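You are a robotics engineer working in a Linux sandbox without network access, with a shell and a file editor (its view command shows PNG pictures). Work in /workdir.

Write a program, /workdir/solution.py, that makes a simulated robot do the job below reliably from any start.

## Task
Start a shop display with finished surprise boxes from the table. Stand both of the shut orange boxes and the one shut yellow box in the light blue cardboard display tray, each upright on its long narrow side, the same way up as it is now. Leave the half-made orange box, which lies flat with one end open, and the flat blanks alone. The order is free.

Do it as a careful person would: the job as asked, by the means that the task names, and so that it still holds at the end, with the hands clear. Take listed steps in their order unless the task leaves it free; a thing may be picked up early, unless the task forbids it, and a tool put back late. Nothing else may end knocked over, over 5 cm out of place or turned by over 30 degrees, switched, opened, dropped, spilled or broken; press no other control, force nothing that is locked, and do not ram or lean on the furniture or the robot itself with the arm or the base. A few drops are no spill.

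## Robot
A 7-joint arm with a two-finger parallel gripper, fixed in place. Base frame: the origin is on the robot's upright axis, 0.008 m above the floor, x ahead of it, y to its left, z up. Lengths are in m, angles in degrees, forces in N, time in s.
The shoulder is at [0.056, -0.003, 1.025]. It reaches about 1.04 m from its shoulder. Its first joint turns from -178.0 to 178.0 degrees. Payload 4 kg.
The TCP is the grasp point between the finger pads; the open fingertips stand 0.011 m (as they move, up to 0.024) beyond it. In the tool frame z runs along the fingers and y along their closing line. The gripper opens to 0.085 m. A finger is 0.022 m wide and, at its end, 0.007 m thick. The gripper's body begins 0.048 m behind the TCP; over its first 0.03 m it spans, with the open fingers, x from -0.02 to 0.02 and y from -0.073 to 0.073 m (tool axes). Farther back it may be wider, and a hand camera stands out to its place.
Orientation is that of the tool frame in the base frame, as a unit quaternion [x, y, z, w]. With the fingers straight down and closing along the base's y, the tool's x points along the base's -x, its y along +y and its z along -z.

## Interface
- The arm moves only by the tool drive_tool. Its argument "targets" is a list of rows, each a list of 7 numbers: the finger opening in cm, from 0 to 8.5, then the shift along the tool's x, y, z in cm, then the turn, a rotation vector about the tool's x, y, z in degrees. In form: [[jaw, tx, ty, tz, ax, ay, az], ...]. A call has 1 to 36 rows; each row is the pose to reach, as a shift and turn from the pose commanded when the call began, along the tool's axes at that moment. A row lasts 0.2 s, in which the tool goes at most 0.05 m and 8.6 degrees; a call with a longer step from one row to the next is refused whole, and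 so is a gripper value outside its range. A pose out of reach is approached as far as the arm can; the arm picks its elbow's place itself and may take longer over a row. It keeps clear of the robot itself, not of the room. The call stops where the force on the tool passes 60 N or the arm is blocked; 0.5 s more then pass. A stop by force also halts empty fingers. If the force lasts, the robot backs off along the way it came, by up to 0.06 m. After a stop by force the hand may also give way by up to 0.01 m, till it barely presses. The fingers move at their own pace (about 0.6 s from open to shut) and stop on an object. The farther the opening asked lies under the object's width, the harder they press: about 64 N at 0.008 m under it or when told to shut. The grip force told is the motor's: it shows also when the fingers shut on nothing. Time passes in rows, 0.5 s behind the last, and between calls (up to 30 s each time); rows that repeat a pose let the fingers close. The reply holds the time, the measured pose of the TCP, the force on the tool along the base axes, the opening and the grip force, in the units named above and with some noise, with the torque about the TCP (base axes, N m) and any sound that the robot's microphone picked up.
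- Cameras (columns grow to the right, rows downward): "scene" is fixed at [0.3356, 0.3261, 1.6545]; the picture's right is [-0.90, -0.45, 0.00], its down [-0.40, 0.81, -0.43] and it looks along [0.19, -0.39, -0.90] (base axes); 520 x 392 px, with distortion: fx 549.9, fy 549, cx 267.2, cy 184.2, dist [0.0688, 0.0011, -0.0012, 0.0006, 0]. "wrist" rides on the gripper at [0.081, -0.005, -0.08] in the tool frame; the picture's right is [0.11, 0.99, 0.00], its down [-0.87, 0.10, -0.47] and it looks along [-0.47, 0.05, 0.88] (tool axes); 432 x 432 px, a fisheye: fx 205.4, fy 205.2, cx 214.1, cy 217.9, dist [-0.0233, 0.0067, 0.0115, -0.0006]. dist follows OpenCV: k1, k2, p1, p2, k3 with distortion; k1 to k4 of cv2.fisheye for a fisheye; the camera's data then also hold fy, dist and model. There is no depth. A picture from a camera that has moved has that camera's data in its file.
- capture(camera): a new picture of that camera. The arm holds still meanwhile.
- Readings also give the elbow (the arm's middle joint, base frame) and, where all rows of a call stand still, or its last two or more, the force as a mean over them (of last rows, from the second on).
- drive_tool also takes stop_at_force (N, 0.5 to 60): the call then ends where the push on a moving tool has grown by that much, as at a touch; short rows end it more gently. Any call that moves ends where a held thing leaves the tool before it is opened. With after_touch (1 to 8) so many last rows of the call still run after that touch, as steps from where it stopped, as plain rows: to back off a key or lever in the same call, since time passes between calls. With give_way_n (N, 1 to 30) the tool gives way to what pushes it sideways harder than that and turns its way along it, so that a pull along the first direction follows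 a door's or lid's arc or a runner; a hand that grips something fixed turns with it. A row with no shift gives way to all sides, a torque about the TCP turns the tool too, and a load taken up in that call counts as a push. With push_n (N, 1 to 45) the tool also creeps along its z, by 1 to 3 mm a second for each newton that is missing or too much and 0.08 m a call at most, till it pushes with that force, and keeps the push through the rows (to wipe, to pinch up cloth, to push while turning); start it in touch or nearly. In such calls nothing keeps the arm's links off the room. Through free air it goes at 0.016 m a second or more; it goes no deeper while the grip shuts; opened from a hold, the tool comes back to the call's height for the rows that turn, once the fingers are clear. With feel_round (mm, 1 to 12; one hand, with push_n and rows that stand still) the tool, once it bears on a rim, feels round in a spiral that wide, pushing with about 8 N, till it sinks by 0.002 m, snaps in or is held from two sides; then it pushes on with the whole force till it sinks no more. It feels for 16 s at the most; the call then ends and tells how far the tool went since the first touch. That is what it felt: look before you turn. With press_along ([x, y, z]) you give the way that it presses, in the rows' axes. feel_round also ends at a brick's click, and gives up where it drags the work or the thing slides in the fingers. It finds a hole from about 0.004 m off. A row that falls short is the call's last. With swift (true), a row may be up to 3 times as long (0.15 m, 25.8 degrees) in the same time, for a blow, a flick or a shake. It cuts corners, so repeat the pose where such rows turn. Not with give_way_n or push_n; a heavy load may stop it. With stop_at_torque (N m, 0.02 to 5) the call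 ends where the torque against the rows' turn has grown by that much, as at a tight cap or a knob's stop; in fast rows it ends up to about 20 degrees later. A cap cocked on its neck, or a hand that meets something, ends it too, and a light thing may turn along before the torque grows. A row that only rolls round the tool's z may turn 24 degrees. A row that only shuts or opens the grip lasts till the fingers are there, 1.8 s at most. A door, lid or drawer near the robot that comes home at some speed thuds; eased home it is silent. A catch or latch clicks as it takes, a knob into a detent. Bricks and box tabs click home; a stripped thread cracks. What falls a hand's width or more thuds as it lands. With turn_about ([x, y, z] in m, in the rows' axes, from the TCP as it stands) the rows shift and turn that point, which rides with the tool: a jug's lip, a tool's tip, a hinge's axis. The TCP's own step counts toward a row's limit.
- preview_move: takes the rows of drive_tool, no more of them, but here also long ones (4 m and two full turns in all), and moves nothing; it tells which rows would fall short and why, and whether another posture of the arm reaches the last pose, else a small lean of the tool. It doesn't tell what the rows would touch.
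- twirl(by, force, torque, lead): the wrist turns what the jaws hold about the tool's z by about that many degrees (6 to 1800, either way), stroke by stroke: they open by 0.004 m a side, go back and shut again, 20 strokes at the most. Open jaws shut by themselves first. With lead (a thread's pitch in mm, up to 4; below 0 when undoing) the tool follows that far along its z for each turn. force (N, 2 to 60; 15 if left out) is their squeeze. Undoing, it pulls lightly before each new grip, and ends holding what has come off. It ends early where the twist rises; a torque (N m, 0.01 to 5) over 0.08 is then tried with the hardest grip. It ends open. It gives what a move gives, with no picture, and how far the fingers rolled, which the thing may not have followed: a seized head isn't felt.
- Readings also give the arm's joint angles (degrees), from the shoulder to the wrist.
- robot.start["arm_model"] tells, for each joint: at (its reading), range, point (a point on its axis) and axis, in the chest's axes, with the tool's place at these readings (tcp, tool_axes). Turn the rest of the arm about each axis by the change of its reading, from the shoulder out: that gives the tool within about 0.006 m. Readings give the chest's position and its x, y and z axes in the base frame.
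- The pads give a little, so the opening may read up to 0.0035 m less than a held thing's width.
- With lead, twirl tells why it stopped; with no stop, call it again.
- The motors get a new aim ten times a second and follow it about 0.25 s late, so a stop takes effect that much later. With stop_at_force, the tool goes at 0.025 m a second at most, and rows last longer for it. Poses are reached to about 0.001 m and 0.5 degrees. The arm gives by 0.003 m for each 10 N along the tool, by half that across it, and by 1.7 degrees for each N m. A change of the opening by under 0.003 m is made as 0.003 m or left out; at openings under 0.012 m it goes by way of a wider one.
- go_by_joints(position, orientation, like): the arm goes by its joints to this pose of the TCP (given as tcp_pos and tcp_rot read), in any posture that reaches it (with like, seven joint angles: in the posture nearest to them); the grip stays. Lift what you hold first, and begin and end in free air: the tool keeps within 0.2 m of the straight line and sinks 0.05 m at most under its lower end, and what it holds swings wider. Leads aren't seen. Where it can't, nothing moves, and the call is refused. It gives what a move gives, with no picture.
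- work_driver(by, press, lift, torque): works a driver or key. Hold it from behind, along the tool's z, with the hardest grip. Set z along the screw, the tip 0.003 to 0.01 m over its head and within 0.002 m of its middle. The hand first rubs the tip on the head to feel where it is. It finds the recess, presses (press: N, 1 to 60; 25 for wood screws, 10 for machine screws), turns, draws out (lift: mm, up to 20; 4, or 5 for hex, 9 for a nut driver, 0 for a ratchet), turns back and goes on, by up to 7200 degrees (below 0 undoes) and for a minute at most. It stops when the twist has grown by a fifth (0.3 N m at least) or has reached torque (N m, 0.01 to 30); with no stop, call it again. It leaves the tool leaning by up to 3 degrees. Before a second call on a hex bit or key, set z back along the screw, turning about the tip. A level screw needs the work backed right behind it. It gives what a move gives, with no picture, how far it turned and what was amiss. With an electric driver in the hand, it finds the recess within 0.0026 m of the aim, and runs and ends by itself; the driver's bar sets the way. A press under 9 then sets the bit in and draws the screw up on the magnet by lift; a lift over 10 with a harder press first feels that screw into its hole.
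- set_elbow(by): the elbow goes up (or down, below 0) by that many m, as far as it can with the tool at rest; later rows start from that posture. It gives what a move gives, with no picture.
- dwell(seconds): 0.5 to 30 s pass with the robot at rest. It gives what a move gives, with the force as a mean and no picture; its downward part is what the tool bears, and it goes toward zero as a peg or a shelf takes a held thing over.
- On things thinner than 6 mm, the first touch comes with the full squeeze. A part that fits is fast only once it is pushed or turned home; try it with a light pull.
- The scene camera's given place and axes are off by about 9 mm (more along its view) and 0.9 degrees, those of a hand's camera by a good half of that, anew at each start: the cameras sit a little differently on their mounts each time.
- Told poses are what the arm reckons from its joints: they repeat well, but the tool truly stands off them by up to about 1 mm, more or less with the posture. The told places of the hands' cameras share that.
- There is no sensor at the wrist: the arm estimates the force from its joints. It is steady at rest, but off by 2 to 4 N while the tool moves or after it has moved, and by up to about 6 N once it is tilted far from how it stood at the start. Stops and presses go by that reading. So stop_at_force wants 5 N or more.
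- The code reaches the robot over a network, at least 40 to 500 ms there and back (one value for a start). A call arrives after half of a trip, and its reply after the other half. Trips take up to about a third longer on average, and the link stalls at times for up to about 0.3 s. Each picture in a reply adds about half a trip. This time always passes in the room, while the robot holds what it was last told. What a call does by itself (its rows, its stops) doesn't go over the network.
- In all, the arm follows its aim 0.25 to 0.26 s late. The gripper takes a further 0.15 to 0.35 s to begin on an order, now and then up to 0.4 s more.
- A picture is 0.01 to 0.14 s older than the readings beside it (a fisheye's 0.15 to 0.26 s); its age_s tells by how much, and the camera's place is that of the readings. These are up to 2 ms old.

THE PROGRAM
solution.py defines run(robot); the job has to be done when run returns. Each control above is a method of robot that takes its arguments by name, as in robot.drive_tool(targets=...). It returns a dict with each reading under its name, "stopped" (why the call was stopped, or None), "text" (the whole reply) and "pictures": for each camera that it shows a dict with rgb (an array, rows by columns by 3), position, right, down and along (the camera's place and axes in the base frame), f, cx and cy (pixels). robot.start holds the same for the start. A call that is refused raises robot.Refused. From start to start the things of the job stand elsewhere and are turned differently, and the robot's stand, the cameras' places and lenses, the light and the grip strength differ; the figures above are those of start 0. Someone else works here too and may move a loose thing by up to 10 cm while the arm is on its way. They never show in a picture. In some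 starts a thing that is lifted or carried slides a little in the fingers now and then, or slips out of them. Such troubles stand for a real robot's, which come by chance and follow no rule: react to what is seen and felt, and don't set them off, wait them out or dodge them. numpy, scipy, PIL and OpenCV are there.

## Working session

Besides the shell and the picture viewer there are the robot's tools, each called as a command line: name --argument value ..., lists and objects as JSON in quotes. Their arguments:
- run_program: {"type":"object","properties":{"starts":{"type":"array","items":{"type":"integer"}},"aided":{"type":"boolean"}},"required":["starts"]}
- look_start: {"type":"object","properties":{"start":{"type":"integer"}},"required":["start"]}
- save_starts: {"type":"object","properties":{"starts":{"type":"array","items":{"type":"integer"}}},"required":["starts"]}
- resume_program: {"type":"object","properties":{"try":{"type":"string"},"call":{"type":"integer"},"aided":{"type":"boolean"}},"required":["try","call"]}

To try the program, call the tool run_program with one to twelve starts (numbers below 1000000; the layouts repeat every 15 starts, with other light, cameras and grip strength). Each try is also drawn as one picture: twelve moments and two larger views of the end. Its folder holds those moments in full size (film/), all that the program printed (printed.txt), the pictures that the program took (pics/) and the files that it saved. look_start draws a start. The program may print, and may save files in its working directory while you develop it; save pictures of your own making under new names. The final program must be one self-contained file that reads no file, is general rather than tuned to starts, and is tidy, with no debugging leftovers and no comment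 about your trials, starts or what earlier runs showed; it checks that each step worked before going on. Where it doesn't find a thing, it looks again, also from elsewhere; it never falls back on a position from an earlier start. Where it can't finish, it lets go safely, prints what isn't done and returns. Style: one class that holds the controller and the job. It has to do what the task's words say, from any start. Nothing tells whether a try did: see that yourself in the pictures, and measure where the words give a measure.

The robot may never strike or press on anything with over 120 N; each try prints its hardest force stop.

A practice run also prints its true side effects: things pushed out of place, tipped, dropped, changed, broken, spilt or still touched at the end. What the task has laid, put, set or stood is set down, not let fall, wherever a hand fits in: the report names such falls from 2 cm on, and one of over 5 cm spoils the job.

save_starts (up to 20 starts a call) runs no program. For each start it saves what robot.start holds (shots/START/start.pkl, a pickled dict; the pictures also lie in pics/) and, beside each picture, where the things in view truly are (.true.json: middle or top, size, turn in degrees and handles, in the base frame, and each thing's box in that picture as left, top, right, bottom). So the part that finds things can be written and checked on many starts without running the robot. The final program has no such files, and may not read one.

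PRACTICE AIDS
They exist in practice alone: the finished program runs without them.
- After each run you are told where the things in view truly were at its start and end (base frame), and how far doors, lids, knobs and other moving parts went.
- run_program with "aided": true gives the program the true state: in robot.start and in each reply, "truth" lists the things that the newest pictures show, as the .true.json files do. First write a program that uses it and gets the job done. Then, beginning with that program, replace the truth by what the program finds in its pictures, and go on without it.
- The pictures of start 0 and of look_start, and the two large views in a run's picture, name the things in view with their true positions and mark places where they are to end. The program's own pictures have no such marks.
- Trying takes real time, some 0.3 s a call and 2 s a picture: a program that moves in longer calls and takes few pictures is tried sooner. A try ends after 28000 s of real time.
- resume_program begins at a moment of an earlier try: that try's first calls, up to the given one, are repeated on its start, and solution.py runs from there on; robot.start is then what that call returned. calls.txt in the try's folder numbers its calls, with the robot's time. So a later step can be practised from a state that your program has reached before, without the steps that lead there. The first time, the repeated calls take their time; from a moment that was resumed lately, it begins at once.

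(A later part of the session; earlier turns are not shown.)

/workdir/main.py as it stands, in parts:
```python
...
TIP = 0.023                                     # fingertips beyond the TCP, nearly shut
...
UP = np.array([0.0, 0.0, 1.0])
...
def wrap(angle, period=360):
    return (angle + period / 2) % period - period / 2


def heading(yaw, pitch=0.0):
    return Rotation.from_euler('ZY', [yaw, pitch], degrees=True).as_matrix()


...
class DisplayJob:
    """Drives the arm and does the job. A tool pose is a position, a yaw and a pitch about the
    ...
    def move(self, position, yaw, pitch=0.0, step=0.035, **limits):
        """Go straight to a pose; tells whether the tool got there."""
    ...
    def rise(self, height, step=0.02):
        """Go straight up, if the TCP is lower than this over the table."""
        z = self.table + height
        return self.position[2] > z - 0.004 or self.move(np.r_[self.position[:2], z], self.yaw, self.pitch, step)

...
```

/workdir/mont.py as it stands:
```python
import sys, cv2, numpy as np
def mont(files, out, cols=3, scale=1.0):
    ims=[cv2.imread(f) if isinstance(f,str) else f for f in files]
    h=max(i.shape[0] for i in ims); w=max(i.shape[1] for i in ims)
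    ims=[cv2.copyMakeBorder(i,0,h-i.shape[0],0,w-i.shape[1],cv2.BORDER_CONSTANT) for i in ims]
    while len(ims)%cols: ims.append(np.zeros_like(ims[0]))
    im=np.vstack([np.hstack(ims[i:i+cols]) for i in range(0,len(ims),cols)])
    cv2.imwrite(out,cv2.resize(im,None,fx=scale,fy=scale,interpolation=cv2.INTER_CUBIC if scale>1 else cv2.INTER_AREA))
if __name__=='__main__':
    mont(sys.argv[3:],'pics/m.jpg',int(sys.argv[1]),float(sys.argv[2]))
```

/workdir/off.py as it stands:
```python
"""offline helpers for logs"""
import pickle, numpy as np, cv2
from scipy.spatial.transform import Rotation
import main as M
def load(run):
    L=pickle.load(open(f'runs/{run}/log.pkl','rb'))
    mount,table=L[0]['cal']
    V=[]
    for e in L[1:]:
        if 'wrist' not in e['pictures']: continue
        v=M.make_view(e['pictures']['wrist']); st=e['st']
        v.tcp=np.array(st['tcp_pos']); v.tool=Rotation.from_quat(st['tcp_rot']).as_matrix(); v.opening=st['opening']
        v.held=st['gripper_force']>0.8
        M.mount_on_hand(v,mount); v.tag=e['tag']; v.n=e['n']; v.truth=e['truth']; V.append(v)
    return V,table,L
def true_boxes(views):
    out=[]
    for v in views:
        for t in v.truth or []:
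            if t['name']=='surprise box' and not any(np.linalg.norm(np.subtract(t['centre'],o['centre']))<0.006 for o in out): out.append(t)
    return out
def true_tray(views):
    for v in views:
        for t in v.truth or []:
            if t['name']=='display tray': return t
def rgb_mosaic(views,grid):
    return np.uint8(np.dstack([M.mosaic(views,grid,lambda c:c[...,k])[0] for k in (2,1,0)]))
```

```bash
cd /workdir && for r in 008_start17 008_start7; do grep -vE "PREVIEW|look_down_on" runs/$r/trace.txt | sed -n '/straddle\/sink/,/transfer\/rise/p' | head -14 | tail -12 | cut -c1-150; done; python3 -c "
from off import *
from mont import mont
ims=[]
for r,k in (('008_start17',0),('008_start17',1),('008_start7',0),('016_start2',2)):
    V,_,_=load(r); v=[v for v in V if v.held][k]; ims.append(np.uint8(v.rgb[60:400,70:370,::-1]))
mont(ims,'pics/m.jpg',4,1.2)"
```

```text
33 pick/grip/set_jaws 46.5 [0.673, 0.1189, 0.8119] [-152.0, -0.1] [-0.1, -0.2, -0.1] 0.0201 4.5 q7 8.7 
## pick ('[-0.00085798 -0.          0.00169745]', -0.0, 0.025, 0.0345, (0,))
34 carry/rise/move 49.1 [0.673, 0.1187, 0.8959] [-152.0, -0.1] [-1.1, -0.5, -1.0] 0.0201 5.0 q7 10.0 
36 carry/travel/move 54.2 [0.7187, -0.0425, 0.8961] [-3.8, -0.3] [-0.7, 0.5, 0.8] 0.0201 5.4 q7 164.1 
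37 transfer/place/look 55.5 [0.7187, -0.0425, 0.8965] [-4.0, -0.3] [-0.6, 0.6, 1.0] 0.0201 5.4 q7 163.9 
39 set_down/sink/move 60.0 [0.7193, -0.0428, 0.8294] [-3.6, -0.3] [-0.5, -0.5, -1.0] 0.0201 4.9 q7 162.3 ["stopped in row 15: the force on the tool ch
40 set_down/sink/move 61.4 [0.7187, -0.0423, 0.8295] [-3.6, 0.0] [-0.3, -0.3, -0.3] 0.0201 4.7 q7 162.6 ["stopped in row 2: the force on the tool chan
41 set_down/sink/move 62.8 [0.7185, -0.0421, 0.8294] [-3.9, -0.0] [-0.1, 0.0, 0.0] 0.0201 4.6 q7 162.1 ["stopped in row 2: the force on the tool chang
42 place/set_down/set_jaws 64.4 [0.7186, -0.0421, 0.8294] [-3.9, -0.0] [-0.1, 0.0, 0.0] 0.0264 0.0 q7 162.2 
43 transfer/rise/move 65.9 [0.7182, -0.0428, 0.8467] [-3.9, -0.0] [-0.5, -0.1, -0.4] 0.0264 0.1 q7 162.7 
71 straddle/sink/move 99.6 [0.5803, -0.0252, 0.8313] [-94.2, -0.1] [0.0, -0.4, -0.2] 0.0343 0.1 q7 71.3 
72 straddle/sink/move 101.8 [0.5809, -0.0249, 0.8103] [-94.2, -0.1] [-1.5, -0.6, 0.2] 0.0343 0.1 q7 70.6 
33 pick/grip/set_jaws 43.7 [0.5735, 0.1443, 0.8151] [160.0, -0.1] [-0.1, 0.9, 1.1] 0.02 3.2 q7 -64.3 
34 pick/grip/set_jaws 45.4 [0.5735, 0.1443, 0.8151] [160.0, -0.1] [-0.2, 0.7, 0.8] 0.0243 0.0 q7 -64.3 
35 pick/grip/set_jaws 47.1 [0.5736, 0.1443, 0.8151] [160.0, 0.1] [-0.2, 0.7, 1.2] 0.02 6.8 q7 -64.3 
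## pick ('[-3.98825772e-05  0.00000000e+00  1.96795406e-03]', -0.0, 0.025, 0.0345, (0,))
36 carry/rise/move 49.8 [0.5732, 0.1443, 0.9001] [160.0, 0.2] [-1.8, -0.3, 0.8] 0.0195 7.0 q7 -60.2 
38 carry/travel/move 55.9 [0.6637, -0.0175, 0.8986] [2.7, -0.1] [0.8, -1.5, 2.3] 0.0195 7.4 q7 -175.3 
39 transfer/place/look 57.2 [0.6636, -0.0176, 0.8985] [2.7, -0.0] [0.8, -1.6, 2.1] 0.0195 6.6 q7 -175.3 
41 set_down/sink/move 61.4 [0.6628, -0.0186, 0.827] [2.7, -0.1] [-0.5, -1.3, 5.5] 0.0195 6.8 q7 -176.3 
42 set_down/sink/move 62.5 [0.6634, -0.0186, 0.8272] [2.7, -0.2] [-0.8, -0.9, 7.3] 0.0195 7.3 q7 -176.3 ['out of reach, approached as far as the arm c
43 set_down/sink/move 64.8 [0.6634, -0.0202, 0.8258] [2.6, -0.1] [0.4, -0.3, 4.0] 0.0195 6.7 q7 -176.3 ["stopped in row 8: the force on the tool chang
44 set_down/sink/move 66.8 [0.6625, -0.0209, 0.8255] [2.6, -0.2] [0.2, -0.5, 2.5] 0.0195 6.2 q7 -175.5 ["stopped in row 6: the force on the tool chang
45 place/set_down/set_jaws 69.2 [0.6627, -0.022, 0.8257] [2.6, -0.2] [-0.3, -0.4, 2.4] 0.0264 0.0 q7 -175.4 
```

View /workdir/pics/m.jpg

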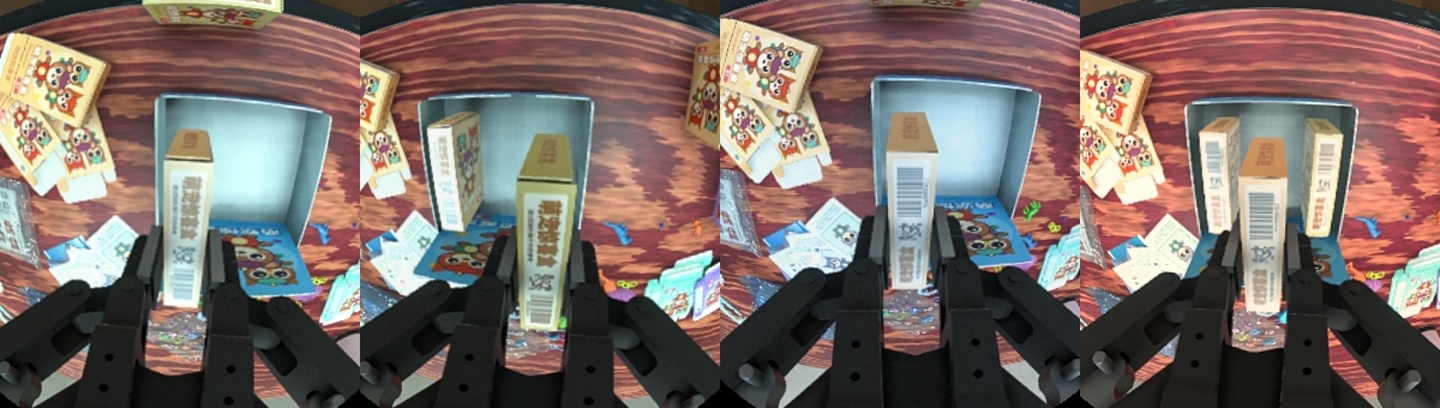

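```bash
cd /workdir && grep -n "## survey" -B2 runs/016_start32/trace.txt | cut -c1-140 && (sed '/^def run(robot)/,$d' main.py; cat <<'EOF'
def run(robot):
    J=DisplayJob(robot); J.table=0.748
    def tray():
        T=robot.capture(camera='wrist')['truth']
        return [t for t in T if t['name']=='display tray']
    c=np.array([0.722,-0.003,0.748]); yaw=J.yaw+wrap(-4-J.yaw); v=heading(yaw)[:,1]
    J.jaws=0.026
    J.move(c+0.14*UP,yaw); print(tray())
    wall=0.355*0.1365
    for d in (1,3,5,7,10,14,18,22,26,29,32,35,38,41):
        z=wall+TIP-d/1000
        J.move(c+0.02*v+z*UP,yaw,0,0.01)
        J.move(c+0.048*v+z*UP,yaw,0,0.003)
        t=[t for t in tray() if 'top' in t][0]
        print(d,round(1e3*(c[2]+wall+TIP-J.position[2]),1),'thick',round(1e3*((t['top']-J.position)@v+0.065-J.state['opening']/2),1),t['yaw'])
        J.move(c+0.02*v+z*UP,yaw,0,0.01)
    J.rise(0.15)
EOF
) > solution.py
```

```text
18-23 survey/look_down_on/move 29.3 [0.7156, -0.098, 0.959] [10.6, 0.1] [-0.8, 1.2, 0.5] 0.0853 0.1 q [-3, 24, -154] 
19-24 survey/look_down_on/look 30.5 [0.7156, -0.099, 0.9588] [10.6, 0.1] [-0.6, -0.2, 0.5] 0.0853 0.0 q [-3, 24, -154] 
20:## survey (True, 0.7486, ([0.7201, -0.0013, 0.7486], -3.9, 0.136), [([0.6451, 0.1852, 0.8125], 173.1, [1.0, 1.0, 1.0, 0.78]), ([0.6738, 0
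```

resume_program --try "016_start32" --call 24 --aided true

```text
start 32: the program ran to its end; ended at 103 s after 59 calls; force stops 0; side effects: none; picture: runs/017_start32/film.png
truly, at the start (base frame, m): surprise box middle [0.673, 0.119, 0.78], turned -61.0 degrees; display tray top [0.722, -0.003, 0.749], turned -94.0 degrees; surprise box middle [0.644, 0.184, 0.78], turned -97.0 degrees; surprise box middle [0.58, -0.024, 0.78], turned -4.0 degrees; half-made box bottom flap tab middle [0.593, -0.226, 0.773], turned to 0.0 degrees (shut 0.0, open 90.0); half-made box bottom flap middle [0.6, -0.213, 0.773], turned to 90.0 degrees (shut 0.0, open 100.0); half-made box barcode panel middle [0.599, -0.152, 0.761], turned to 90.0 degrees (shut 1.0, open 179.0); half-made box front panel middle [0.626, -0.167, 0.772], turned to 90.0 degrees (shut 1.0, open 179.0); half-made box top lid tab middle [0.646, -0.134, 0.769], turned to 90.0 degrees (shut 0.0, open 90.0); rightmost orange flat box blank bottom flap tab middle [0.615, -0.262, 0.752], turned to 0.0 degrees (shut 0.0, open 90.0); yellow surprise box lid middle [0.582, 0.021, 0.78], turned to 0.0 degrees (shut 0.0, open 100.0); rightmost orange flat box blank bottom flap middle [0.626, -0.255, 0.753], turned to 90.0 degrees (shut 0.0, open 100.0); half-made box top lid middle [0.649, -0.129, 0.76], turned to -0.0 degrees (shut 0.0, open 100.0); rightmost orange flat box blank front panel middle [0.671, -0.226, 0.754], turned to 8.0 degrees (shut 1.0, open 179.0); rightmost orange flat box blank bottom right dust  middle [0.651, -0.287, 0.751], turned to 0.0 degrees (shut -30.0, open 110.0); leftmost orange flat box blank front panel middle [0.687, -0.16, 0.751], turned to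 3.0 degrees (shut 1.0, open 179.0)
truly, at the end (base frame, m): surprise box middle [0.673, 0.119, 0.78], turned -61.0 degrees; display tray top [0.721, 0.008, 0.749], turned -95.0 degrees; surprise box middle [0.644, 0.184, 0.78], turned -97.0 degrees; surprise box middle [0.58, -0.024, 0.78], turned -4.0 degrees; display tray middle [0.721, 0.008, 0.801], turned -95.0 degrees; yellow surprise box lid tab middle [0.591, 0.015, 0.78], turned to 90.0 degrees (shut 0.0, open 90.0); toy bottle middle [0.829, 0.027, 0.754], turned 43.0 degrees; yellow surprise box lid middle [0.582, 0.021, 0.78], turned to 0.0 degrees (shut 0.0, open 100.0); toy horse middle [0.836, 0.06, 0.752], turned -113.0 degrees; toy dinosaur middle [0.804, 0.11, 0.753], turned -106.0 degrees; rightmost orange surprise box lid tab middle [0.682, 0.17, 0.78], turned to 90.0 degrees (shut 0.0, open 90.0); leftmost orange flat box blank top left dust flap middle [0.732, -0.129, 0.749], turned to -0.0 degrees (shut -30.0, open 110.0); half-made box top lid tab middle [0.646, -0.134, 0.769], turned to 90.0 degrees (shut 0.0, open 90.0); half-made box top lid middle [0.649, -0.129, 0.76], turned to -0.0 degrees (shut 0.0, open 100.0); toy telescope middle [0.903, 0.013, 0.758], turned -67.0 degrees; picture card middle [0.83, -0.126, 0.754], turned -50.0 degrees
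truly, parts that move: half-made box bottom flap tab turns from 0 (shut) to 90 (open) degrees: 0 at the start, 0 to 0 on the way, 0 at the end; half-made box bottom flap turns from 0 (shut) to 100 (open) degrees: 90 at the start, 90 to 90 on the way, 90 at the end; half-made box barcode panel turns from 1 (shut) to 179 (open) degrees: 90 at the start, 90 to 90 on the way, 90 at the end; half-made box front panel turns from 1 (shut) to 179 (open) degrees: 90 at the start, 90 to 90 on the way, 90 at the end; half-made box top lid tab turns from 0 (shut) to 90 (open) degrees: 90 at the start, 90 to 90 on the way, 90 at the end; rightmost orange flat box blank bottom flap tab turns from 0 (shut) to 90 (open) degrees: 0 at the start, 0 to 0 on the way, 0 at the end; yellow surprise box lid turns from 0 (shut) to 100 (open) degrees: 0 at the start, 0 to 0 on the way, 0 at the end; rightmost orange flat box blank bottom flap turns from 0 (shut) to 100 (open) degrees: 90 at the start, 90 to 90 on the way, 90 at the end
[{'name': 'display tray', 'top': [0.722, -0.003, 0.749], 'size': [0.13, 0.124], 'yaw': -94.0}, {'name': 'display tray', 'centre': [0.722, -0.003, 0.801], 'size': [0.136, 0.13, 0.105], 'yaw': -94.0, 'tilt': 0, 'foot_top_z': [0.748, 0.853]}]
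1 0.1 thick 2.7 -94.0
3 3.1 thick 4.9 -94.0
5 5.5 thick 5.2 -94.0
7 6.4 thick 9.8 -95.0
10 9.3 thick 10.7 -95.0
14 13.8 thick 11.1 -95.0
18 18.6 thick 11.6 -95.0
22 22.2 thick 10.8 -95.0
26 26.1 thick 11.3 -95.0
29 28.5 thick 12.2 -95.0
32 33.0 thick 12.9 -95.0
35 35.5 thick 12.5 -95.0
38 37.7 thick 12.1 -95.0
41 39.6 thick 14.3 -95.0
```

```bash
cd /workdir && wc -l main.py tail.py && cat main.py
```

```text
  734 main.py
   43 tail.py
  777 total
"""Stand the three shut orange and yellow surprise boxes upright in the display tray.

Lengths are in m, angles in degrees and forces in N, all in the robot's base frame.
"""
import itertools
from types import SimpleNamespace

import cv2
import numpy as np
from scipy import ndimage
from scipy.optimize import least_squares
from scipy.spatial.transform import Rotation

BOXES = 3
LENGTH, HEIGHT, THICK = 0.088, 0.064, 0.020     # a box standing on its long narrow side
TRAY_WIDTH = 0.142                              # first guess; the width is measured
TRAY_DEPTH, TRAY_WALL, TRAY_HEADER = 0.95, 0.355, 0.77      # as shares of the width
CARD = 0.003                                    # thickness of the tray's walls
TABLE_GUESS = 0.75                              # only aims the first pictures

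TIP = 0.023                                     # fingertips beyond the TCP, nearly shut
FINGER_WIDTH = 0.022
GRIPS = ((0.025, 0.0145), (0.015, 0.0090))      # depth of a grip, finger thickness within it
SQUEEZE = 4.0                                   # holds a carton without crushing it
POSTURE = [0, 20, 0, 85, 0, 75, 0]              # joints with the elbow up, far from their stops
LOOK_HEIGHT = 0.19                              # TCP over the table for overview pictures

UP = np.array([0.0, 0.0, 1.0])
FINGERS_DOWN = Rotation.from_quat([0, 1, 0, 0])


# ---------------------------------------------------------------- geometry

def wrap(angle, period=360):
    return (angle + period / 2) % period - period / 2


def heading(yaw, pitch=0.0):
    return Rotation.from_euler('ZY', [yaw, pitch], degrees=True).as_matrix()


def plane(centre, half, cell, z):
    """A level grid of points; rows run along x and columns along y."""
    x, y = np.meshgrid(*(c + np.arange(-h, h, cell) for c, h in zip(centre, half)), indexing='ij')
    return np.stack([x, y, np.full_like(x, z)], -1)


def outline(centre, axes, length, width):
    """Marks on a rectangle's sides (+x, +y, -y, -x): point, way out and way along the side."""
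    u, v = axes[:, 0], axes[:, 1]
    marks = np.empty((4, 12, 3, 3))
    sides = (u, length, v, width), (v, width, u, length), (-v, width, u, length), (-u, length, v, width)
    for side, (out, across, along, span) in zip(marks, sides):
        side[:, 0] = centre + out * across / 2 + np.outer(np.linspace(-0.38, 0.38, 12), along * span)
        side[:, 1], side[:, 2] = out, along
    return marks


def distance_to(points, centre, yaw, length, width):
    """Level distance of points from a rectangle's edge, below 0 inside it."""
    over = abs((points - centre) @ heading(yaw))[..., :2] - (length / 2, width / 2)
    return np.linalg.norm(np.maximum(over, 0), axis=-1) + np.minimum(over.max(-1), 0)


def distance_to_tray(points, tray):
    return distance_to(points, tray.centre, tray.yaw, TRAY_DEPTH * tray.width, tray.width)


def distance_to_header(points, tray):
    middle = tray.centre + heading(tray.yaw)[:, 0] * TRAY_DEPTH * tray.width / 2
    return distance_to(points, middle, tray.yaw, CARD, tray.width)


# ---------------------------------------------------------------- cameras

def make_view(picture):
    """A picture with its lens, its camera's pose and a mask of the pixels that show the room."""
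    rgb = np.asarray(picture['rgb'], np.float32)
    position = np.asarray(picture['position'], float)
    axes = Rotation.from_matrix(np.column_stack([picture[k] for k in ('right', 'down', 'along')])).as_matrix()
    lens = np.array([[picture['f'], 0, picture['cx']],
                     [0, picture.get('fy', picture['f']), picture['cy']], [0, 0, 1.0]])
    return SimpleNamespace(rgb=rgb, lens=lens, dist=np.asarray(picture.get('dist', np.zeros(5)), float),
                           fisheye=picture.get('model') == 'fisheye', told=(position, axes),
                           position=position, axes=axes, clear=np.ones(rgb.shape[:2], np.float32))


def mounted(view, mount):
    """The camera's told pose, corrected by a shift and a turn in its own axes."""
    position, axes = view.told
    return position + axes @ mount[:3], axes @ Rotation.from_rotvec(mount[3:]).as_matrix()


def mount_on_hand(view, mount):
    """Correct a wrist view's pose, and mask the gripper and the dark rim of the lens."""
    view.position, view.axes = mounted(view, mount)
    rows, columns = view.clear.shape
    pixels = np.mgrid[:rows, :columns][::-1].reshape(2, 1, -1).T.astype(float, order='C')
    undistort = cv2.fisheye.undistortPoints if view.fisheye else cv2.undistortPoints
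    flat = undistort(pixels, view.lens, view.dist).reshape(-1, 2)
    clear = np.hypot(*flat.T) < np.tan(np.radians(63))
    eye = (view.position - view.tcp) @ view.tool
    rays = np.column_stack([flat, np.ones(len(flat))]) @ view.axes.T @ view.tool
    rays[:, 0] = np.minimum(rays[:, 0], -1e-6)
    for x, tip in (-0.014, 0.029), (0, 0.029), (0.014, 0.029), (0.022, -0.012):
        _, y, z = (eye + rays * (x - eye[0]) / rays[:, :1]).T
        aside = abs(y) - view.opening / 2
        clear &= ~((z < tip) & (aside < 0.015 + 1.4 * np.clip(-z, 0, 0.03)) & ((aside > -0.003) | (z < -0.04)))
    view.clear = clear.reshape(rows, columns).astype(np.float32)


def project(view, points):
    local = (points - view.position) @ view.axes
    depth = np.maximum(local[..., 2], 1e-3)
    x, y = local[..., 0] / depth, local[..., 1] / depth
    r2, k = x * x + y * y, view.dist
    if view.fisheye:
        angle = np.arctan(np.sqrt(r2))
        gain = angle * np.polyval([*k[::-1], 1], angle ** 2) / np.sqrt(r2 + 1e-18)
        x, y = x * gain, y * gain
    else:
        gain = np.polyval([k[4], k[1], k[0], 1], np.minimum(r2, 1))
        x, y = (x * gain + 2 * k[2] * x * y + k[3] * (r2 + 2 * x * x),
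                y * gain + 2 * k[3] * x * y + k[2] * (r2 + 2 * y * y))
    return np.stack([x, y], -1) * np.diag(view.lens)[:2] + view.lens[:2, 2]


def sample(view, points):
    """Colours at a grid of points, and which of them are in sight."""
    pixels = project(view, points).astype(np.float32)
    return (cv2.remap(view.rgb, pixels, None, cv2.INTER_LINEAR),
            cv2.remap(view.clear, pixels, None, cv2.INTER_LINEAR) > 0.99)


def brightness(rgb):
    return rgb @ np.float32([0.45, 0.35, 0.2]) / 255


def coolness(rgb):
    return (rgb[..., 2] - rgb[..., 0]) / (rgb[..., 2] + rgb[..., 0] + 20)


def redness(rgb):
    return (rgb[..., 0] - rgb[..., 1]) / (rgb[..., 0] + rgb[..., 1] + 20)


def landmarks(view, grid):
    """Distinct spots of a view that is laid flat on the grid, with those on bare wood flagged."""
    rgb, seen = sample(view, grid)
    seen &= np.linalg.norm(grid - view.position, axis=-1) < 1.7 * (view.position[2] - grid[0, 0, 2])
    keys, codes = cv2.SIFT_create(4000, contrastThreshold=0.012).detectAndCompute(
        np.uint8(255 * brightness(rgb)), cv2.erode(np.uint8(seen), np.ones((9, 9))))
    cells = np.reshape([key.pt[::-1] for key in keys], (-1, 2)) - 0.25
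    spots = grid[0, 0] + np.pad(cells, ((0, 0), (0, 1))) * (grid[1, 1] - grid[0, 0])
    wood = cv2.erode(cv2.blur(redness(rgb), (3, 3)), np.ones((15, 15)))[tuple(cells.astype(int).T)]
    return SimpleNamespace(spots=spots, codes=codes, rays=(spots - view.position) @ view.axes,
                           wood=wood > min(0.03, np.percentile(np.r_[wood, 0], 75)))


def calibrate(views, centre):
    """The wrist camera's mounting error and the table's height, from spots that views share."""
    grid = plane(centre, (0.25, 0.35), 0.001, centre[2])
    marks = [landmarks(view, grid) for view in views]
    matches = []
    for (i, a), (j, b) in itertools.combinations(enumerate(marks), 2):
        if min(len(a.spots), len(b.spots)) < 2:
            continue
        for best, second in cv2.BFMatcher().knnMatch(a.codes, b.codes, 2):
            m, n = best.queryIdx, best.trainIdx
            if best.distance < 0.75 * second.distance and np.linalg.norm(a.spots[m] - b.spots[n]) < 0.06:
                matches.append(((i, j), (a.rays[m], b.rays[n]), a.wood[m] and b.wood[n]))
    if len(matches) < 200:
        return None
    pairs, rays, wood = map(np.array, zip(*matches))
    rays /= np.linalg.norm(rays, axis=-1, keepdims=True)

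    def meet(mount):
        eyes, axes = map(np.array, zip(*(mounted(view, mount) for view in views)))
        a, b = np.einsum('nkij,nkj->kni', axes[pairs], rays)
        base, normal = eyes[pairs[:, 1]] - eyes[pairs[:, 0]], np.cross(a, b)
        sine = np.linalg.norm(normal, axis=1)
        reach = (np.cross(base, b) * normal).sum(1) / sine ** 2
        return (base * normal).sum(1) / sine, eyes[pairs[:, 0], 2] + reach * a[:, 2], sine

    mount = np.zeros(6)
    for scale in 0.003, 0.0005:
        mount = least_squares(lambda m: np.r_[meet(m)[0], 0.05 * m], mount,
                              loss='cauchy', f_scale=scale, x_scale=0.01).x
    miss, height, sine = meet(mount)
    on_table = wood & (abs(miss) < 0.0015) & (sine > 0.25)
    if on_table.sum() < 25 or np.median(abs(miss)) > 0.001:
        return None
    return mount, np.median(height[on_table])


# ---------------------------------------------------------------- finding things

def mosaic(views, grid, feature, rise=0.0):
    """A feature of the colours on a grid, as a mean over views; with rise, its least at two heights."""
    total, weight = np.zeros((2, *grid.shape[:2]), np.float32)
    for view in views:
        rgb, seen = sample(view, grid)
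        value = feature(rgb)
        if rise:
            rgb, seen_above = sample(view, grid + rise * UP)
            value, seen = np.minimum(value, feature(rgb)), seen & seen_above
        rays = grid - view.position
        share = seen * (rays[..., 2] ** 2 / (rays ** 2).sum(-1)) ** 2
        total += share * value
        weight += share
    return total / (weight + 1e-9), weight > 0


def find_rectangles(image, seen, grid, size, band, step, least, sides=4):
    """Centres and yaws, best first, of rectangles that are lighter than their surroundings."""
    cell = grid[1, 0, 0] - grid[0, 0, 0]
    half, band = np.array(size) / cell / 2, int(band / cell) | 1
    shape, canvas = image.shape[::-1], (int(np.hypot(*image.shape)),) * 2
    best, best_yaw = np.zeros((2, *image.shape), np.float32)
    for yaw in range(0, 180, step):
        turn = cv2.getRotationMatrix2D((shape[0] / 2, shape[1] / 2), -yaw, 1)
        turn[:, 2] += np.subtract(canvas, shape) / 2
        low = cv2.warpAffine(image * seen, turn, canvas)
        high = cv2.warpAffine(np.where(seen, image, 1), turn, canvas, borderValue=1)
        edges = []
        for across, along in (0, 1), (1, 0):
            parts = (-0.5, 0.5) if size[along] > 0.04 else (0,)
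            kernel = np.roll([int(1.7 * half[along] / len(parts)) | 1, band], across)
            inner, outer = cv2.blur(low, kernel), cv2.blur(high, kernel)
            for sign in -1, 1:
                drop = (np.roll(inner, sign * round(half[across] - band / 2 - 0.5), across)
                        - np.roll(outer, sign * round(half[across] + band / 2), across))
                edges.append(np.min([np.roll(drop, round(p * half[along]), along) for p in parts], 0))
        edges = np.sort(np.maximum(edges, 0), axis=0)[-sides:]
        score = cv2.warpAffine(np.sqrt(edges[0] * edges.mean(0)), cv2.invertAffineTransform(turn), shape)
        best_yaw[score > best] = yaw
        best = np.maximum(best, score)
    peaks = np.argwhere((best == ndimage.maximum_filter(best, int(size[1] / cell))) & (best > least))
    return [(grid[p], float(best_yaw[p])) for p in sorted(map(tuple, peaks), key=lambda p: -best[p])]


def fit_edges(views, feature, model, guess, spread, reaches, contrast, tolerance):
    """Fit a model's outline to places where the feature drops outward.

    Returns the parameters and, for each side, the share of its marks that lie on such a drop
    (nan where the side is out of sight).
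    """
    guess = params = np.array(guess, float)
    eyes = np.array([view.position for view in views])[:, None, None]
    for reach in reaches:
        marks = model(params)
        marks = np.broadcast_to(marks, (len(views), *marks.shape[-4:]))
        steps, rim = np.arange(-reach - 0.002, reach + 0.0021, 0.00025), 8
        planes, used, shown = [], [], []
        for view, own in zip(views, marks):
            points, outward, along = own.reshape(-1, 3, 3).transpose(1, 0, 2)
            rgb, seen = sample(view, points[:, None] + steps[:, None] * outward[:, None])
            profile, rows = feature(rgb), np.arange(len(points))
            drop = -ndimage.gaussian_filter1d(profile, 2.5, order=1) * (1 - 0.3 * (steps / reach) ** 2)
            at = rim + np.argmax(drop[:, rim:-rim], axis=1)
            normal = np.cross(points + steps[at, None] * outward - view.position, along)
            planes.append(normal / np.linalg.norm(normal, axis=1, keepdims=True))
            shown.append(seen.all(1) & (abs((planes[-1] * outward).sum(1)) > 0.4))
            used.append(shown[-1] & (profile[rows, at - rim] - profile[rows, at + rim] > contrast))
        planes = np.reshape(planes, marks.shape[:4])
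        used, shown = np.reshape([used, shown], (2, *marks.shape[:3]))

        def misses(p):
            return ((model(p)[..., 0, :] - eyes) * planes).sum(-1)

        params = least_squares(lambda p: np.r_[misses(p)[used], 0.0005 * (p - guess) / spread], params,
                               loss='cauchy', f_scale=reach / 3, x_scale=spread, max_nfev=12).x
    hits, shown = (used & (abs(misses(params)) < tolerance)).sum((0, 2)), shown.sum((0, 2))
    return params, np.where(shown > 3, hits / np.maximum(shown, 1), np.nan)


def borne_out(support, least):
    """Whether all sides but one were in sight, and those lie on edges in the pictures."""
    return np.isnan(support).sum() <= 1 and np.nanmin(support) > least


def fit_box(views, top, yaw):
    """Fit a standing box to its pale top; it is wanted if its sides are orange or yellow."""
    def model(p):
        return outline(p[:3], heading(p[3]), LENGTH + p[4], THICK + p[5])

    spread = [0.01, 0.01, 0.002 if len(views) > 2 else 1e-5, 10, 0.001, 0.001]
    p, support = fit_edges(views, brightness, model, [*top, yaw, 0, 0], spread, (0.004, 0.002), 0.07, 0.0012)
    points, outward, _ = model(p).reshape(-1, 3, 3).transpose(1, 0, 2)
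    shades = []
    for view in views:
        rays = view.position - points
        facing = (rays * outward).sum(1) > 0.2 * np.linalg.norm(rays, axis=1)
        rgb, seen = sample(view, points[:, None] - np.outer([0.006, 0.010, 0.014], UP))
        shades.extend(coolness(rgb)[seen & facing[:, None]])
    shade = np.median(shades or [1])
    sure = borne_out(support, 0.45) and np.nanmean(support) > 0.78
    return SimpleNamespace(top=p[:3], yaw=p[3], sure=sure, wanted=sure and shade < 0, support=support, shade=shade)


def find_boxes(views, centre):
    """All boxes that stand on a long narrow side around a place on the table."""
    grid = plane(centre, (0.24, 0.36), 0.0015, centre[2] + HEIGHT)
< truncated lines 308-431 >
...mething is in the way; a stop with no lasting push is passed over."""
        resting = self.state['ft_force'][2]
        for _ in range(3):
            if self.move(position, yaw, pitch, step, stop_at_force=force):
                return True
            if self.state['ft_force'][2] > resting + 2 or 'left the tool' in self.state['text']:
                break
        return False

    def reachable(self, position, yaw, pitch):
        reply = self.robot.preview_move(targets=self.rows(self.path(position, yaw, pitch, 0.05, 20)))
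        return 'fall short' not in reply['text']

    def wrist_angle(self, position, yaw):
        """Roughly what the last joint will read at a pose."""
        swing = np.degrees(np.arctan2(position[1], position[0]) - np.arctan2(self.position[1], self.position[0]))
        return self.state['joint angles'][6] + yaw - self.yaw - swing

    def travel(self, position, yaw, pitch=0.0, period=360, step=0.035):
        """Go to a pose by the least turn that the wrist allows; returns the yaw taken, or None."""
        nearest = self.yaw + wrap(yaw - self.yaw, period)
        choices = [a for a in nearest + period * np.arange(-2, 3) if abs(self.wrist_angle(position, a)) < 215]
        for choice in sorted(choices, key=lambda a: abs(a - self.yaw)):
            if self.reachable(position, choice, pitch) and self.move(position, choice, pitch, step):
                return choice
            if self.state['stopped']:
                break
        return None

    def unwind(self):
        """Take the posture that leaves the joints the most room, at the height of the start."""
        orientation = (Rotation.from_euler('z', 180, degrees=True) * FINGERS_DOWN).as_quat().tolist()
        for ahead in 0.45, 0.40, 0.52:
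            position = [ahead, 0.0, self.robot.start['tcp_pos'][2]]
            try:
                return self.note(self.robot.go_by_joints(position=position, orientation=orientation, like=POSTURE))
            except self.robot.Refused:
                continue

    def set_jaws(self, opening):
        self.jaws = opening
        self.note(self.robot.drive_tool(targets=[[100 * opening, 0, 0, 0, 0, 0, 0]] * 3))

    def holding(self):
        return self.state['gripper_force'] > 0.8

    def grip(self, width):
        """Close on a carton a little farther each time, until the squeeze is just enough to hold it.

        Jaws that are asked for a millimetre too little can crush it, and they make no small
        changes, so they open between the steps.
        """
        touched = False
        for opening in width + np.arange(0.0005, -0.004, -0.0003):
            self.set_jaws(opening)
            if touched and self.state['gripper_force'] >= SQUEEZE:
                return True
            touched = touched or self.holding()
            self.set_jaws(width + 0.005)
        return False

    # ---- looking

    def look(self):
        """A wrist view, taken once the arm has come to rest."""
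        self.note(self.robot.dwell(seconds=0.6))
        view = make_view(self.robot.capture(camera='wrist')['pictures']['wrist'])
        view.tcp, view.tool, view.opening = self.position, self.tool.as_matrix(), self.state['opening']
        mount_on_hand(view, self.mount)
        return view

    def look_down_on(self, spot, turn=20, pitch=0.0, height=LOOK_HEIGHT):
        """A view from over a spot, with the hand turned away from the wrist's nearer stop."""
        bearing = np.degrees(np.arctan2(spot[1], spot[0]))
        middle = self.yaw - self.wrist_angle(spot, self.yaw)
        side = np.copysign(1, self.yaw - middle)
        yaw = middle + wrap(bearing + 180 - middle) + side * (180 - turn)
        position = np.r_[spot[:2], self.table + height] + heading(yaw)[:, 0] * 0.07
        for _ in range(5):
            if self.reachable(position, yaw, pitch):
                break
            position -= heading(bearing)[:, 0] * 0.03
        self.move(position, yaw, pitch)
        return self.look()

    def spot_tray(self):
        """The tray's rough place, from the scene camera; the arm moves out of its way if need be."""
        ahead = np.array([0.62, 0.0, self.table])
        tray = find_tray([make_view(self.robot.start['pictures']['scene'])], ahead, (0.33, 0.5))
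        for side in 0.25, -0.25, 0.0:
            if tray is None:
                wrist = self.look_down_on([0.45, side], height=0.3)
                scene = make_view(self.robot.capture(camera='scene')['pictures']['scene'])
                tray = find_tray([scene], ahead, (0.33, 0.5)) or find_tray([wrist], ahead, (0.33, 0.5))
        return None if tray is None else tray.centre

    def survey(self):
        """Look from several sides to find the camera's true seat, the table's height, tray and boxes."""
        self.unwind()
        centre = self.spot_tray()
        if centre is None:
            return False
        stations = ((-0.06, 0.12, 150, 0, 0.19), (-0.07, -0.03, 150, 20, 0.17), (-0.07, -0.06, 90, -20, 0.21),
                    (-0.07, 0.12, 90, 25, 0.17), (-0.10, 0.10, 20, 0, 0.19), (-0.10, -0.10, 20, 0, 0.21))
        for lift in 0.0, 0.03, 0.06:
            views = [self.look_down_on(centre + (x, y, 0), turn, pitch, height + lift)
                     for x, y, turn, pitch, height in stations]
            found = calibrate(views, centre)
            if found is None:
                continue
            self.mount, self.table = found
            centre[2] = self.table
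            for view in views:
                mount_on_hand(view, self.mount)
            self.tray = find_tray(views, centre, (0.25, 0.35))
            if self.tray is not None and self.tray.sure:
                self.boxes = find_boxes(views, self.tray.centre)
                return True
        return False

    def wanted(self):
        return [box for box in self.boxes if box.wanted]

    def scan(self):
        """Find the tray and the boxes anew, from more places if some are missing."""
        self.rise(LOOK_HEIGHT - 0.03)
        self.jaws = 0.085
        centre = self.tray.centre
        near = [centre + (-0.04, -0.05, 0), centre + (-0.04, 0.05, 0)]
        for box in self.wanted():
            if min(np.linalg.norm((box.top - spot)[:2]) for spot in near) > 0.07:
                near.append(box.top)
        wide = [centre + (x, y, 0) for x, y in ((-0.02, 0.18), (-0.14, 0.12), (-0.14, -0.04), (-0.06, -0.16))]
        for spots in near, near + wide:
            views = [self.look_down_on(spot) for spot in spots]
            tray = follow_tray(views, self.tray)
            self.tray = tray or self.tray
            self.boxes = find_boxes(views, self.tray.centre)
            if tray is not None and len(self.wanted()) == BOXES:
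                break
        self.filled &= {self.slot_of(box) for box in self.wanted()}
        return tray is not None

    # ---- planning

    def slot_place(self, slot):
        """Where the top of a box belongs in slot -1, 0 or 1, with room for a finger on either side."""
        inside = self.tray.width - 2 * CARD
        pitch = THICK + (inside - BOXES * THICK) / 4 + 0.003
        return self.tray.centre + heading(self.tray.yaw) @ [0, slot * pitch, HEIGHT + CARD / 2]

    def slot_of(self, box):
        for slot in -1, 0, 1:
            off = (box.top - self.slot_place(slot)) @ heading(self.tray.yaw)
            if (abs(off) < (0.022, 0.009, 0.006)).all() and abs(wrap(box.yaw - self.tray.yaw, 180)) < 12:
                return slot
        return None

    def clearance(self, points, box):
        """Level distance of points from the tray's walls and from all boxes but this one."""
        gaps = [distance_to(points, other.top, other.yaw, LENGTH, THICK) for other in self.boxes if other is not box]
        return np.min([abs(distance_to_tray(points, self.tray) + CARD / 2) + CARD, *gaps], axis=0)

    def plan_grip(self, box):
        """Where along a box, how deep and how wide to grip, so that the fingers miss its neighbours."""
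        axes, grips = heading(box.yaw), []
        out = np.arange(0.001, 0.031, 0.0005)
        x, y = np.meshgrid(np.linspace(-1, 1, 11) * (FINGER_WIDTH / 2 + 0.003), THICK / 2 + out)
        lanes = np.stack([np.hstack([x, x]), np.hstack([y, -y])], -1) @ axes[:, :2].T
        for shift in np.arange(-0.027, 0.028, 0.003):
            top = box.top + shift * axes[:, 0]
            room = out[self.clearance(top + lanes, box).min(1) < 0].min(initial=out[-1])
            for depth, finger in GRIPS:
                play = (room - finger) / 2
                merit = min(play, 0.005) - 0.06 * abs(shift) + 0.22 * depth
                grips.append(SimpleNamespace(box=box, shift=shift, depth=depth, merit=round(merit, 4),
                                             opening=THICK + 0.0005 + 2 * np.clip(play, 0.0025, 0.007)))
        return max(grips, key=lambda grip: grip.merit)

    def choose_slot(self, box):
        """A free slot for this box; the farthest first, so that no box is carried over another."""
        def merit(slot):
            place = self.slot_place(slot)
            rim = outline(place, heading(self.tray.yaw), LENGTH, THICK)[..., 0, :]
            return min(self.clearance(rim, box).min(), 0.011), np.linalg.norm(place - box.top)

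        slot = max({-1, 0, 1} - self.filled, key=merit)
        return slot if merit(slot)[0] > 0.006 else None

    def choose_lean(self, slot):
        """How far the hand has to lean outward to reach over a slot."""
        joints = np.array(self.robot.start['arm_model']['point'])
        arm = np.linalg.norm(joints[3] - joints[1]) + np.linalg.norm(joints[5] - joints[3])
        hand = np.linalg.norm(joints[5] - self.robot.start['arm_model']['tcp'])
        over = self.slot_place(slot) + (HEIGHT + 0.025) * UP - joints[1] - self.state['chest position']
        for lean in 0, -8, -16:
            if np.linalg.norm(over + hand * heading(self.tray.yaw, lean)[:, 2]) < arm - 0.015:
                return lean
        return -24

    # ---- handling

    def straddle(self, goal, yaw, lean, depth):
        """Lower the fingers on both sides of a box, feeling sideways for the gap if a tip lands."""
        for aside in 0, 0.0017, -0.0017:
            spot = goal + aside * heading(yaw)[:, 1]
            self.rise(spot[2] + depth + 0.008 - self.table, 0.004)
            if (self.move(spot + (depth + 0.004) * UP, yaw, lean, 0.004)
                    and self.sink(spot + (depth - 0.005) * UP, yaw, lean, 0.0015, 6)
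                    and self.sink(spot, yaw, lean, 0.003, 6)):
                return True
        return False

    def pick(self, grip, lean):
        """Take a box by its faces. Returns where its top's middle is from the TCP, in the box's axes."""
        box = grip.box
        hold = np.array([-grip.shift, 0, grip.depth]) - TIP * heading(0, lean)[:, 2]
        self.jaws = grip.opening
        yaw = self.travel(box.top + 0.09 * UP, box.yaw, lean, period=180)
        if yaw is None:
            return None
        if abs(wrap(yaw - box.yaw)) > 90:
            hold[0] += 2 * grip.shift
        top = box.top
        for _ in range(3):
            if not self.move(top - heading(yaw) @ hold + (grip.depth + 0.014) * UP, yaw, lean, 0.015):
                return None
            now = fit_box([self.look()], top, yaw)
            if not now.sure:
                return None
            aimed = np.linalg.norm(now.top - top) < 0.002 and abs(now.yaw - yaw) < 2
            top, yaw = now.top, now.yaw
            if aimed:
                break
        if not (self.straddle(top - heading(yaw) @ hold, yaw, lean, grip.depth) and self.grip(THICK)):
            return None
        return (top - self.position) @ heading(yaw) * (1, 0, 1)

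    def carry(self, top, yaw, hold, period=360):
        """Lift the held box clear of all on its way and bring it over a place; returns the yaw taken."""
        goal = top - heading(yaw) @ hold
        by_header = distance_to_header(np.linspace(self.position, goal, 30), self.tray).min() < 0.03
        height = (TRAY_HEADER * self.tray.width if by_header else HEIGHT) + 0.02 + HEIGHT - hold[2]
        lean = self.pitch
        if not (self.rise(height, 0.01) and self.holding()):
            return None
        return self.travel(np.r_[goal[:2], self.table + height], yaw, lean, period, 0.018)

    def set_down(self, top, yaw, lean, hold):
        """Lower the held box until it stands, and only then let go."""
        goal = top - heading(yaw) @ hold
        if self.sink(goal + 0.008 * UP, yaw, lean, 0.005, 6):
            self.sink(goal - 0.002 * UP, yaw, lean, 0.001, 5)
        if not self.holding() or self.position[2] > goal[2] + 0.02:
            return False
        self.set_jaws(THICK + 0.006)
        return True

    def place(self, slot, lean, hold):
        """Stand the held box in a slot, after a look at whether the tray is still where it was."""
        for _ in range(4):
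            yaw = self.carry(self.slot_place(slot), self.tray.yaw, hold)
            if not self.holding():
                return False
            if yaw is None:
                continue
            views = [self.look()]
            tray = follow_tray(views, self.tray)
            if tray is self.tray:
                return self.holding() and self.set_down(self.slot_place(slot), yaw, lean, hold)
            self.rise(0.2)
            views = [self.look_down_on(self.tray.centre + (-0.05, y, 0), pitch=lean, height=0.21) for y in (-0.06, 0.06)]
            self.tray = follow_tray(views, self.tray) or self.tray
        return False

    def transfer(self, grip, slot):
        """Move one box into a slot; if that fails, stand it back where it came from."""
        lean = self.choose_lean(slot)
        hold = self.pick(grip, lean)
        if hold is not None:
            home, yaw = self.position + heading(self.yaw) @ hold, self.yaw
            if self.place(slot, lean, hold):
                self.filled.add(slot)
            for _ in range(3):
                if self.holding() and self.carry(home, yaw, hold) is not None:
                    self.set_down(home, self.yaw, lean, hold)
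        self.rise(HEIGHT + TIP + 0.01, 0.006)

    def run(self):
        if not self.survey():
            print('Not done: the display tray was not found, so no box was moved.')
            return
        for _ in range(4 * BOXES):
            grips = [self.plan_grip(box) for box in self.wanted() if self.slot_of(box) not in self.filled]
            if len(self.filled) == BOXES or not grips:
                break
            grips.sort(key=lambda g: (-g.merit, distance_to_tray(g.box.top, self.tray)))
            for grip in grips:
                slot = self.choose_slot(grip.box)
                if slot is not None:
                    self.transfer(grip, slot)
                    break
            self.scan()
        print(f'{len(self.filled)} of {BOXES} boxes stand in the tray.')


def run(robot):
    DisplayJob(robot).run()
```

```bash
cd /workdir && cat tail.py off.py stats.py; ls; ls runs 2>/dev/null | tail
```

```text
# ======== development logging only
import pickle as _pk
_clean_run = run
class _Spy:
    def __init__(s, r):
        s.r = r; s.start = r.start; s.st = r.start; s.f = open('trace.txt', 'w'); s.n = 0
        s.log = [dict(tag='start', n=0, st=r.start, pictures=r.start['pictures'], truth=r.start.get('truth'))]
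    def __getattr__(s, name):
        def call(**kw):
            import sys
            st = getattr(s.r, name)(**kw); s.n += 1
            fr = sys._getframe(1); tags = []
            while fr and fr.f_code.co_name != 'run': tags.append(fr.f_code.co_name); fr = fr.f_back
            tag = '/'.join([t for t in tags if t[0] != '<'][:3][::-1])
            if name == 'capture': s.log.append(dict(tag=tag, n=s.n, st=s.st, pictures=st['pictures'], truth=st.get('truth')))
            elif name == 'preview_move': print(s.n, tag, 'PREVIEW', st['text'][:300].replace('\n', '|'), list(st), file=s.f, flush=True)
            else:
                s.st = st
                extra = [l for l in st['text'].split('\n') if not l.startswith(('time_s', 'tcp_', 'ft_', 'opening', 'gripper_f', 'joint', 'elbow', 'chest', 'mean f'))]
                e = (Rotation.from_quat(st['tcp_rot']) * FINGERS_DOWN.inv()).as_euler('ZYX', degrees=True).round(1).tolist()
                print(s.n, tag, st['time_s'], st['tcp_pos'], e[:2], st['ft_force'], st['opening'], st['gripper_force'], 'q', [round(st['joint angles'][i]) for i in (0,2,6)], extra or '', file=s.f, flush=True)
                s.k = s.__dict__.get('k', 0) + bool(extra)
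                if extra and s.k < 8 and not ('set_down' in tag and 'force on the tool' in extra[0]): print(s.n, tag, st['tcp_pos'], st['opening'], str(extra)[:110])
            return st
        return call
def _spy_on(name, fmt):
    old = getattr(DisplayJob, name)
    def new(self, *a, **k):
        r = old(self, *a, **k)
        print('##', name, fmt(self, r, *a), file=self.robot.f, flush=True)
        self.robot.log[0]['cal'] = (self.mount, self.table)
        return r
    setattr(DisplayJob, name, new)
_r = lambda v, n=4: np.round(v, n).tolist()
_world = lambda s, r: (r, _r(s.table), s.tray and (_r(s.tray.centre), _r(s.tray.yaw, 1), _r(s.tray.width)), [(_r(b.top), _r(b.yaw, 1), _r(b.support, 2)) for b in s.wanted()], s.filled)
_spy_on('survey', _world); _spy_on('scan', _world)
_spy_on('pick', lambda s, r, g, *a: (None if r is None else str(r), _r(g.shift), g.depth, _r(g.opening), a))
def run(robot):
    spy = _Spy(robot); spy.Refused = robot.Refused
    try: _clean_run(spy)
    finally: _pk.dump(spy.log, open('log.pkl', 'wb'))
"""offline helpers for logs"""
import pickle, numpy as np, cv2
from scipy.spatial.transform import Rotation
import main as M
def load(run):
    L=pickle.load(open(f'runs/{run}/log.pkl','rb'))
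    mount,table=L[0]['cal']
    V=[]
    for e in L[1:]:
        if 'wrist' not in e['pictures']: continue
        v=M.make_view(e['pictures']['wrist']); st=e['st']
        v.tcp=np.array(st['tcp_pos']); v.tool=Rotation.from_quat(st['tcp_rot']).as_matrix(); v.opening=st['opening']
        v.held=st['gripper_force']>0.8
        M.mount_on_hand(v,mount); v.tag=e['tag']; v.n=e['n']; v.truth=e['truth']; V.append(v)
    return V,table,L
def true_boxes(views):
    out=[]
    for v in views:
        for t in v.truth or []:
            if t['name']=='surprise box' and not any(np.linalg.norm(np.subtract(t['centre'],o['centre']))<0.006 for o in out): out.append(t)
    return out
def true_tray(views):
    for v in views:
        for t in v.truth or []:
            if t['name']=='display tray': return t
def rgb_mosaic(views,grid):
    return np.uint8(np.dstack([M.mosaic(views,grid,lambda c:c[...,k])[0] for k in (2,1,0)]))
import sys,glob,re
from off import *
for r in sorted(sum([glob.glob(f'runs/{a}*') for a in sys.argv[1:]],[])):
    V,table,L=load(r[5:])
    T=true_boxes(V[:6]); tz=np.mean([t['foot_top_z'][0] for t in T]+[t['centre'][2]-0.032 for t in T])
    t0=[t for t in L[0]['truth'] if t['name'] in('surprise box',)]
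    tr=true_tray(V[:6]); c=np.array(tr['top'])
    moved=[t['centre'] for t in t0 if np.linalg.norm(np.subtract(t['centre'],c))<0.23 and min(np.linalg.norm(np.subtract(t['centre'],o['centre'])) for o in true_boxes(V[4:8]))>0.004]
    near=sum(np.linalg.norm(np.subtract(t['centre'],c)[:2])<0.25 and (np.subtract(t['centre'],c)@M.heading(tr['yaw']+90))[1]<0.22 for t in T)
    hand=[]
    for v in V:
        if v.held:
            b=min((t for t in v.truth if t['name']=='surprise box'),key=lambda t:np.linalg.norm(t['centre']-v.tcp))
            d=(b['centre']-v.tcp)@v.tool; hand.append((round(d[0]*1e3),round(d[2]*1e3),b['tilt']))
    print(r[5:],'table err %.1f'%(1e3*(table-tz)),'n',near,moved or '',hand)
aided.py
cal.pkl
det.py
exp_head.py
main.py
mont.py
off.py
pics
runs
shots
show.py
solution.py
start0
stats.py
t1.py
t2.py
t20.py
t3.py
t4.py
t5.py
t_cal.py
tail.py
v1_main.py
vis.py
016_start23
016_start27
016_start28
016_start29
016_start30
016_start31
016_start32
016_start33
016_start7
017_start32
```

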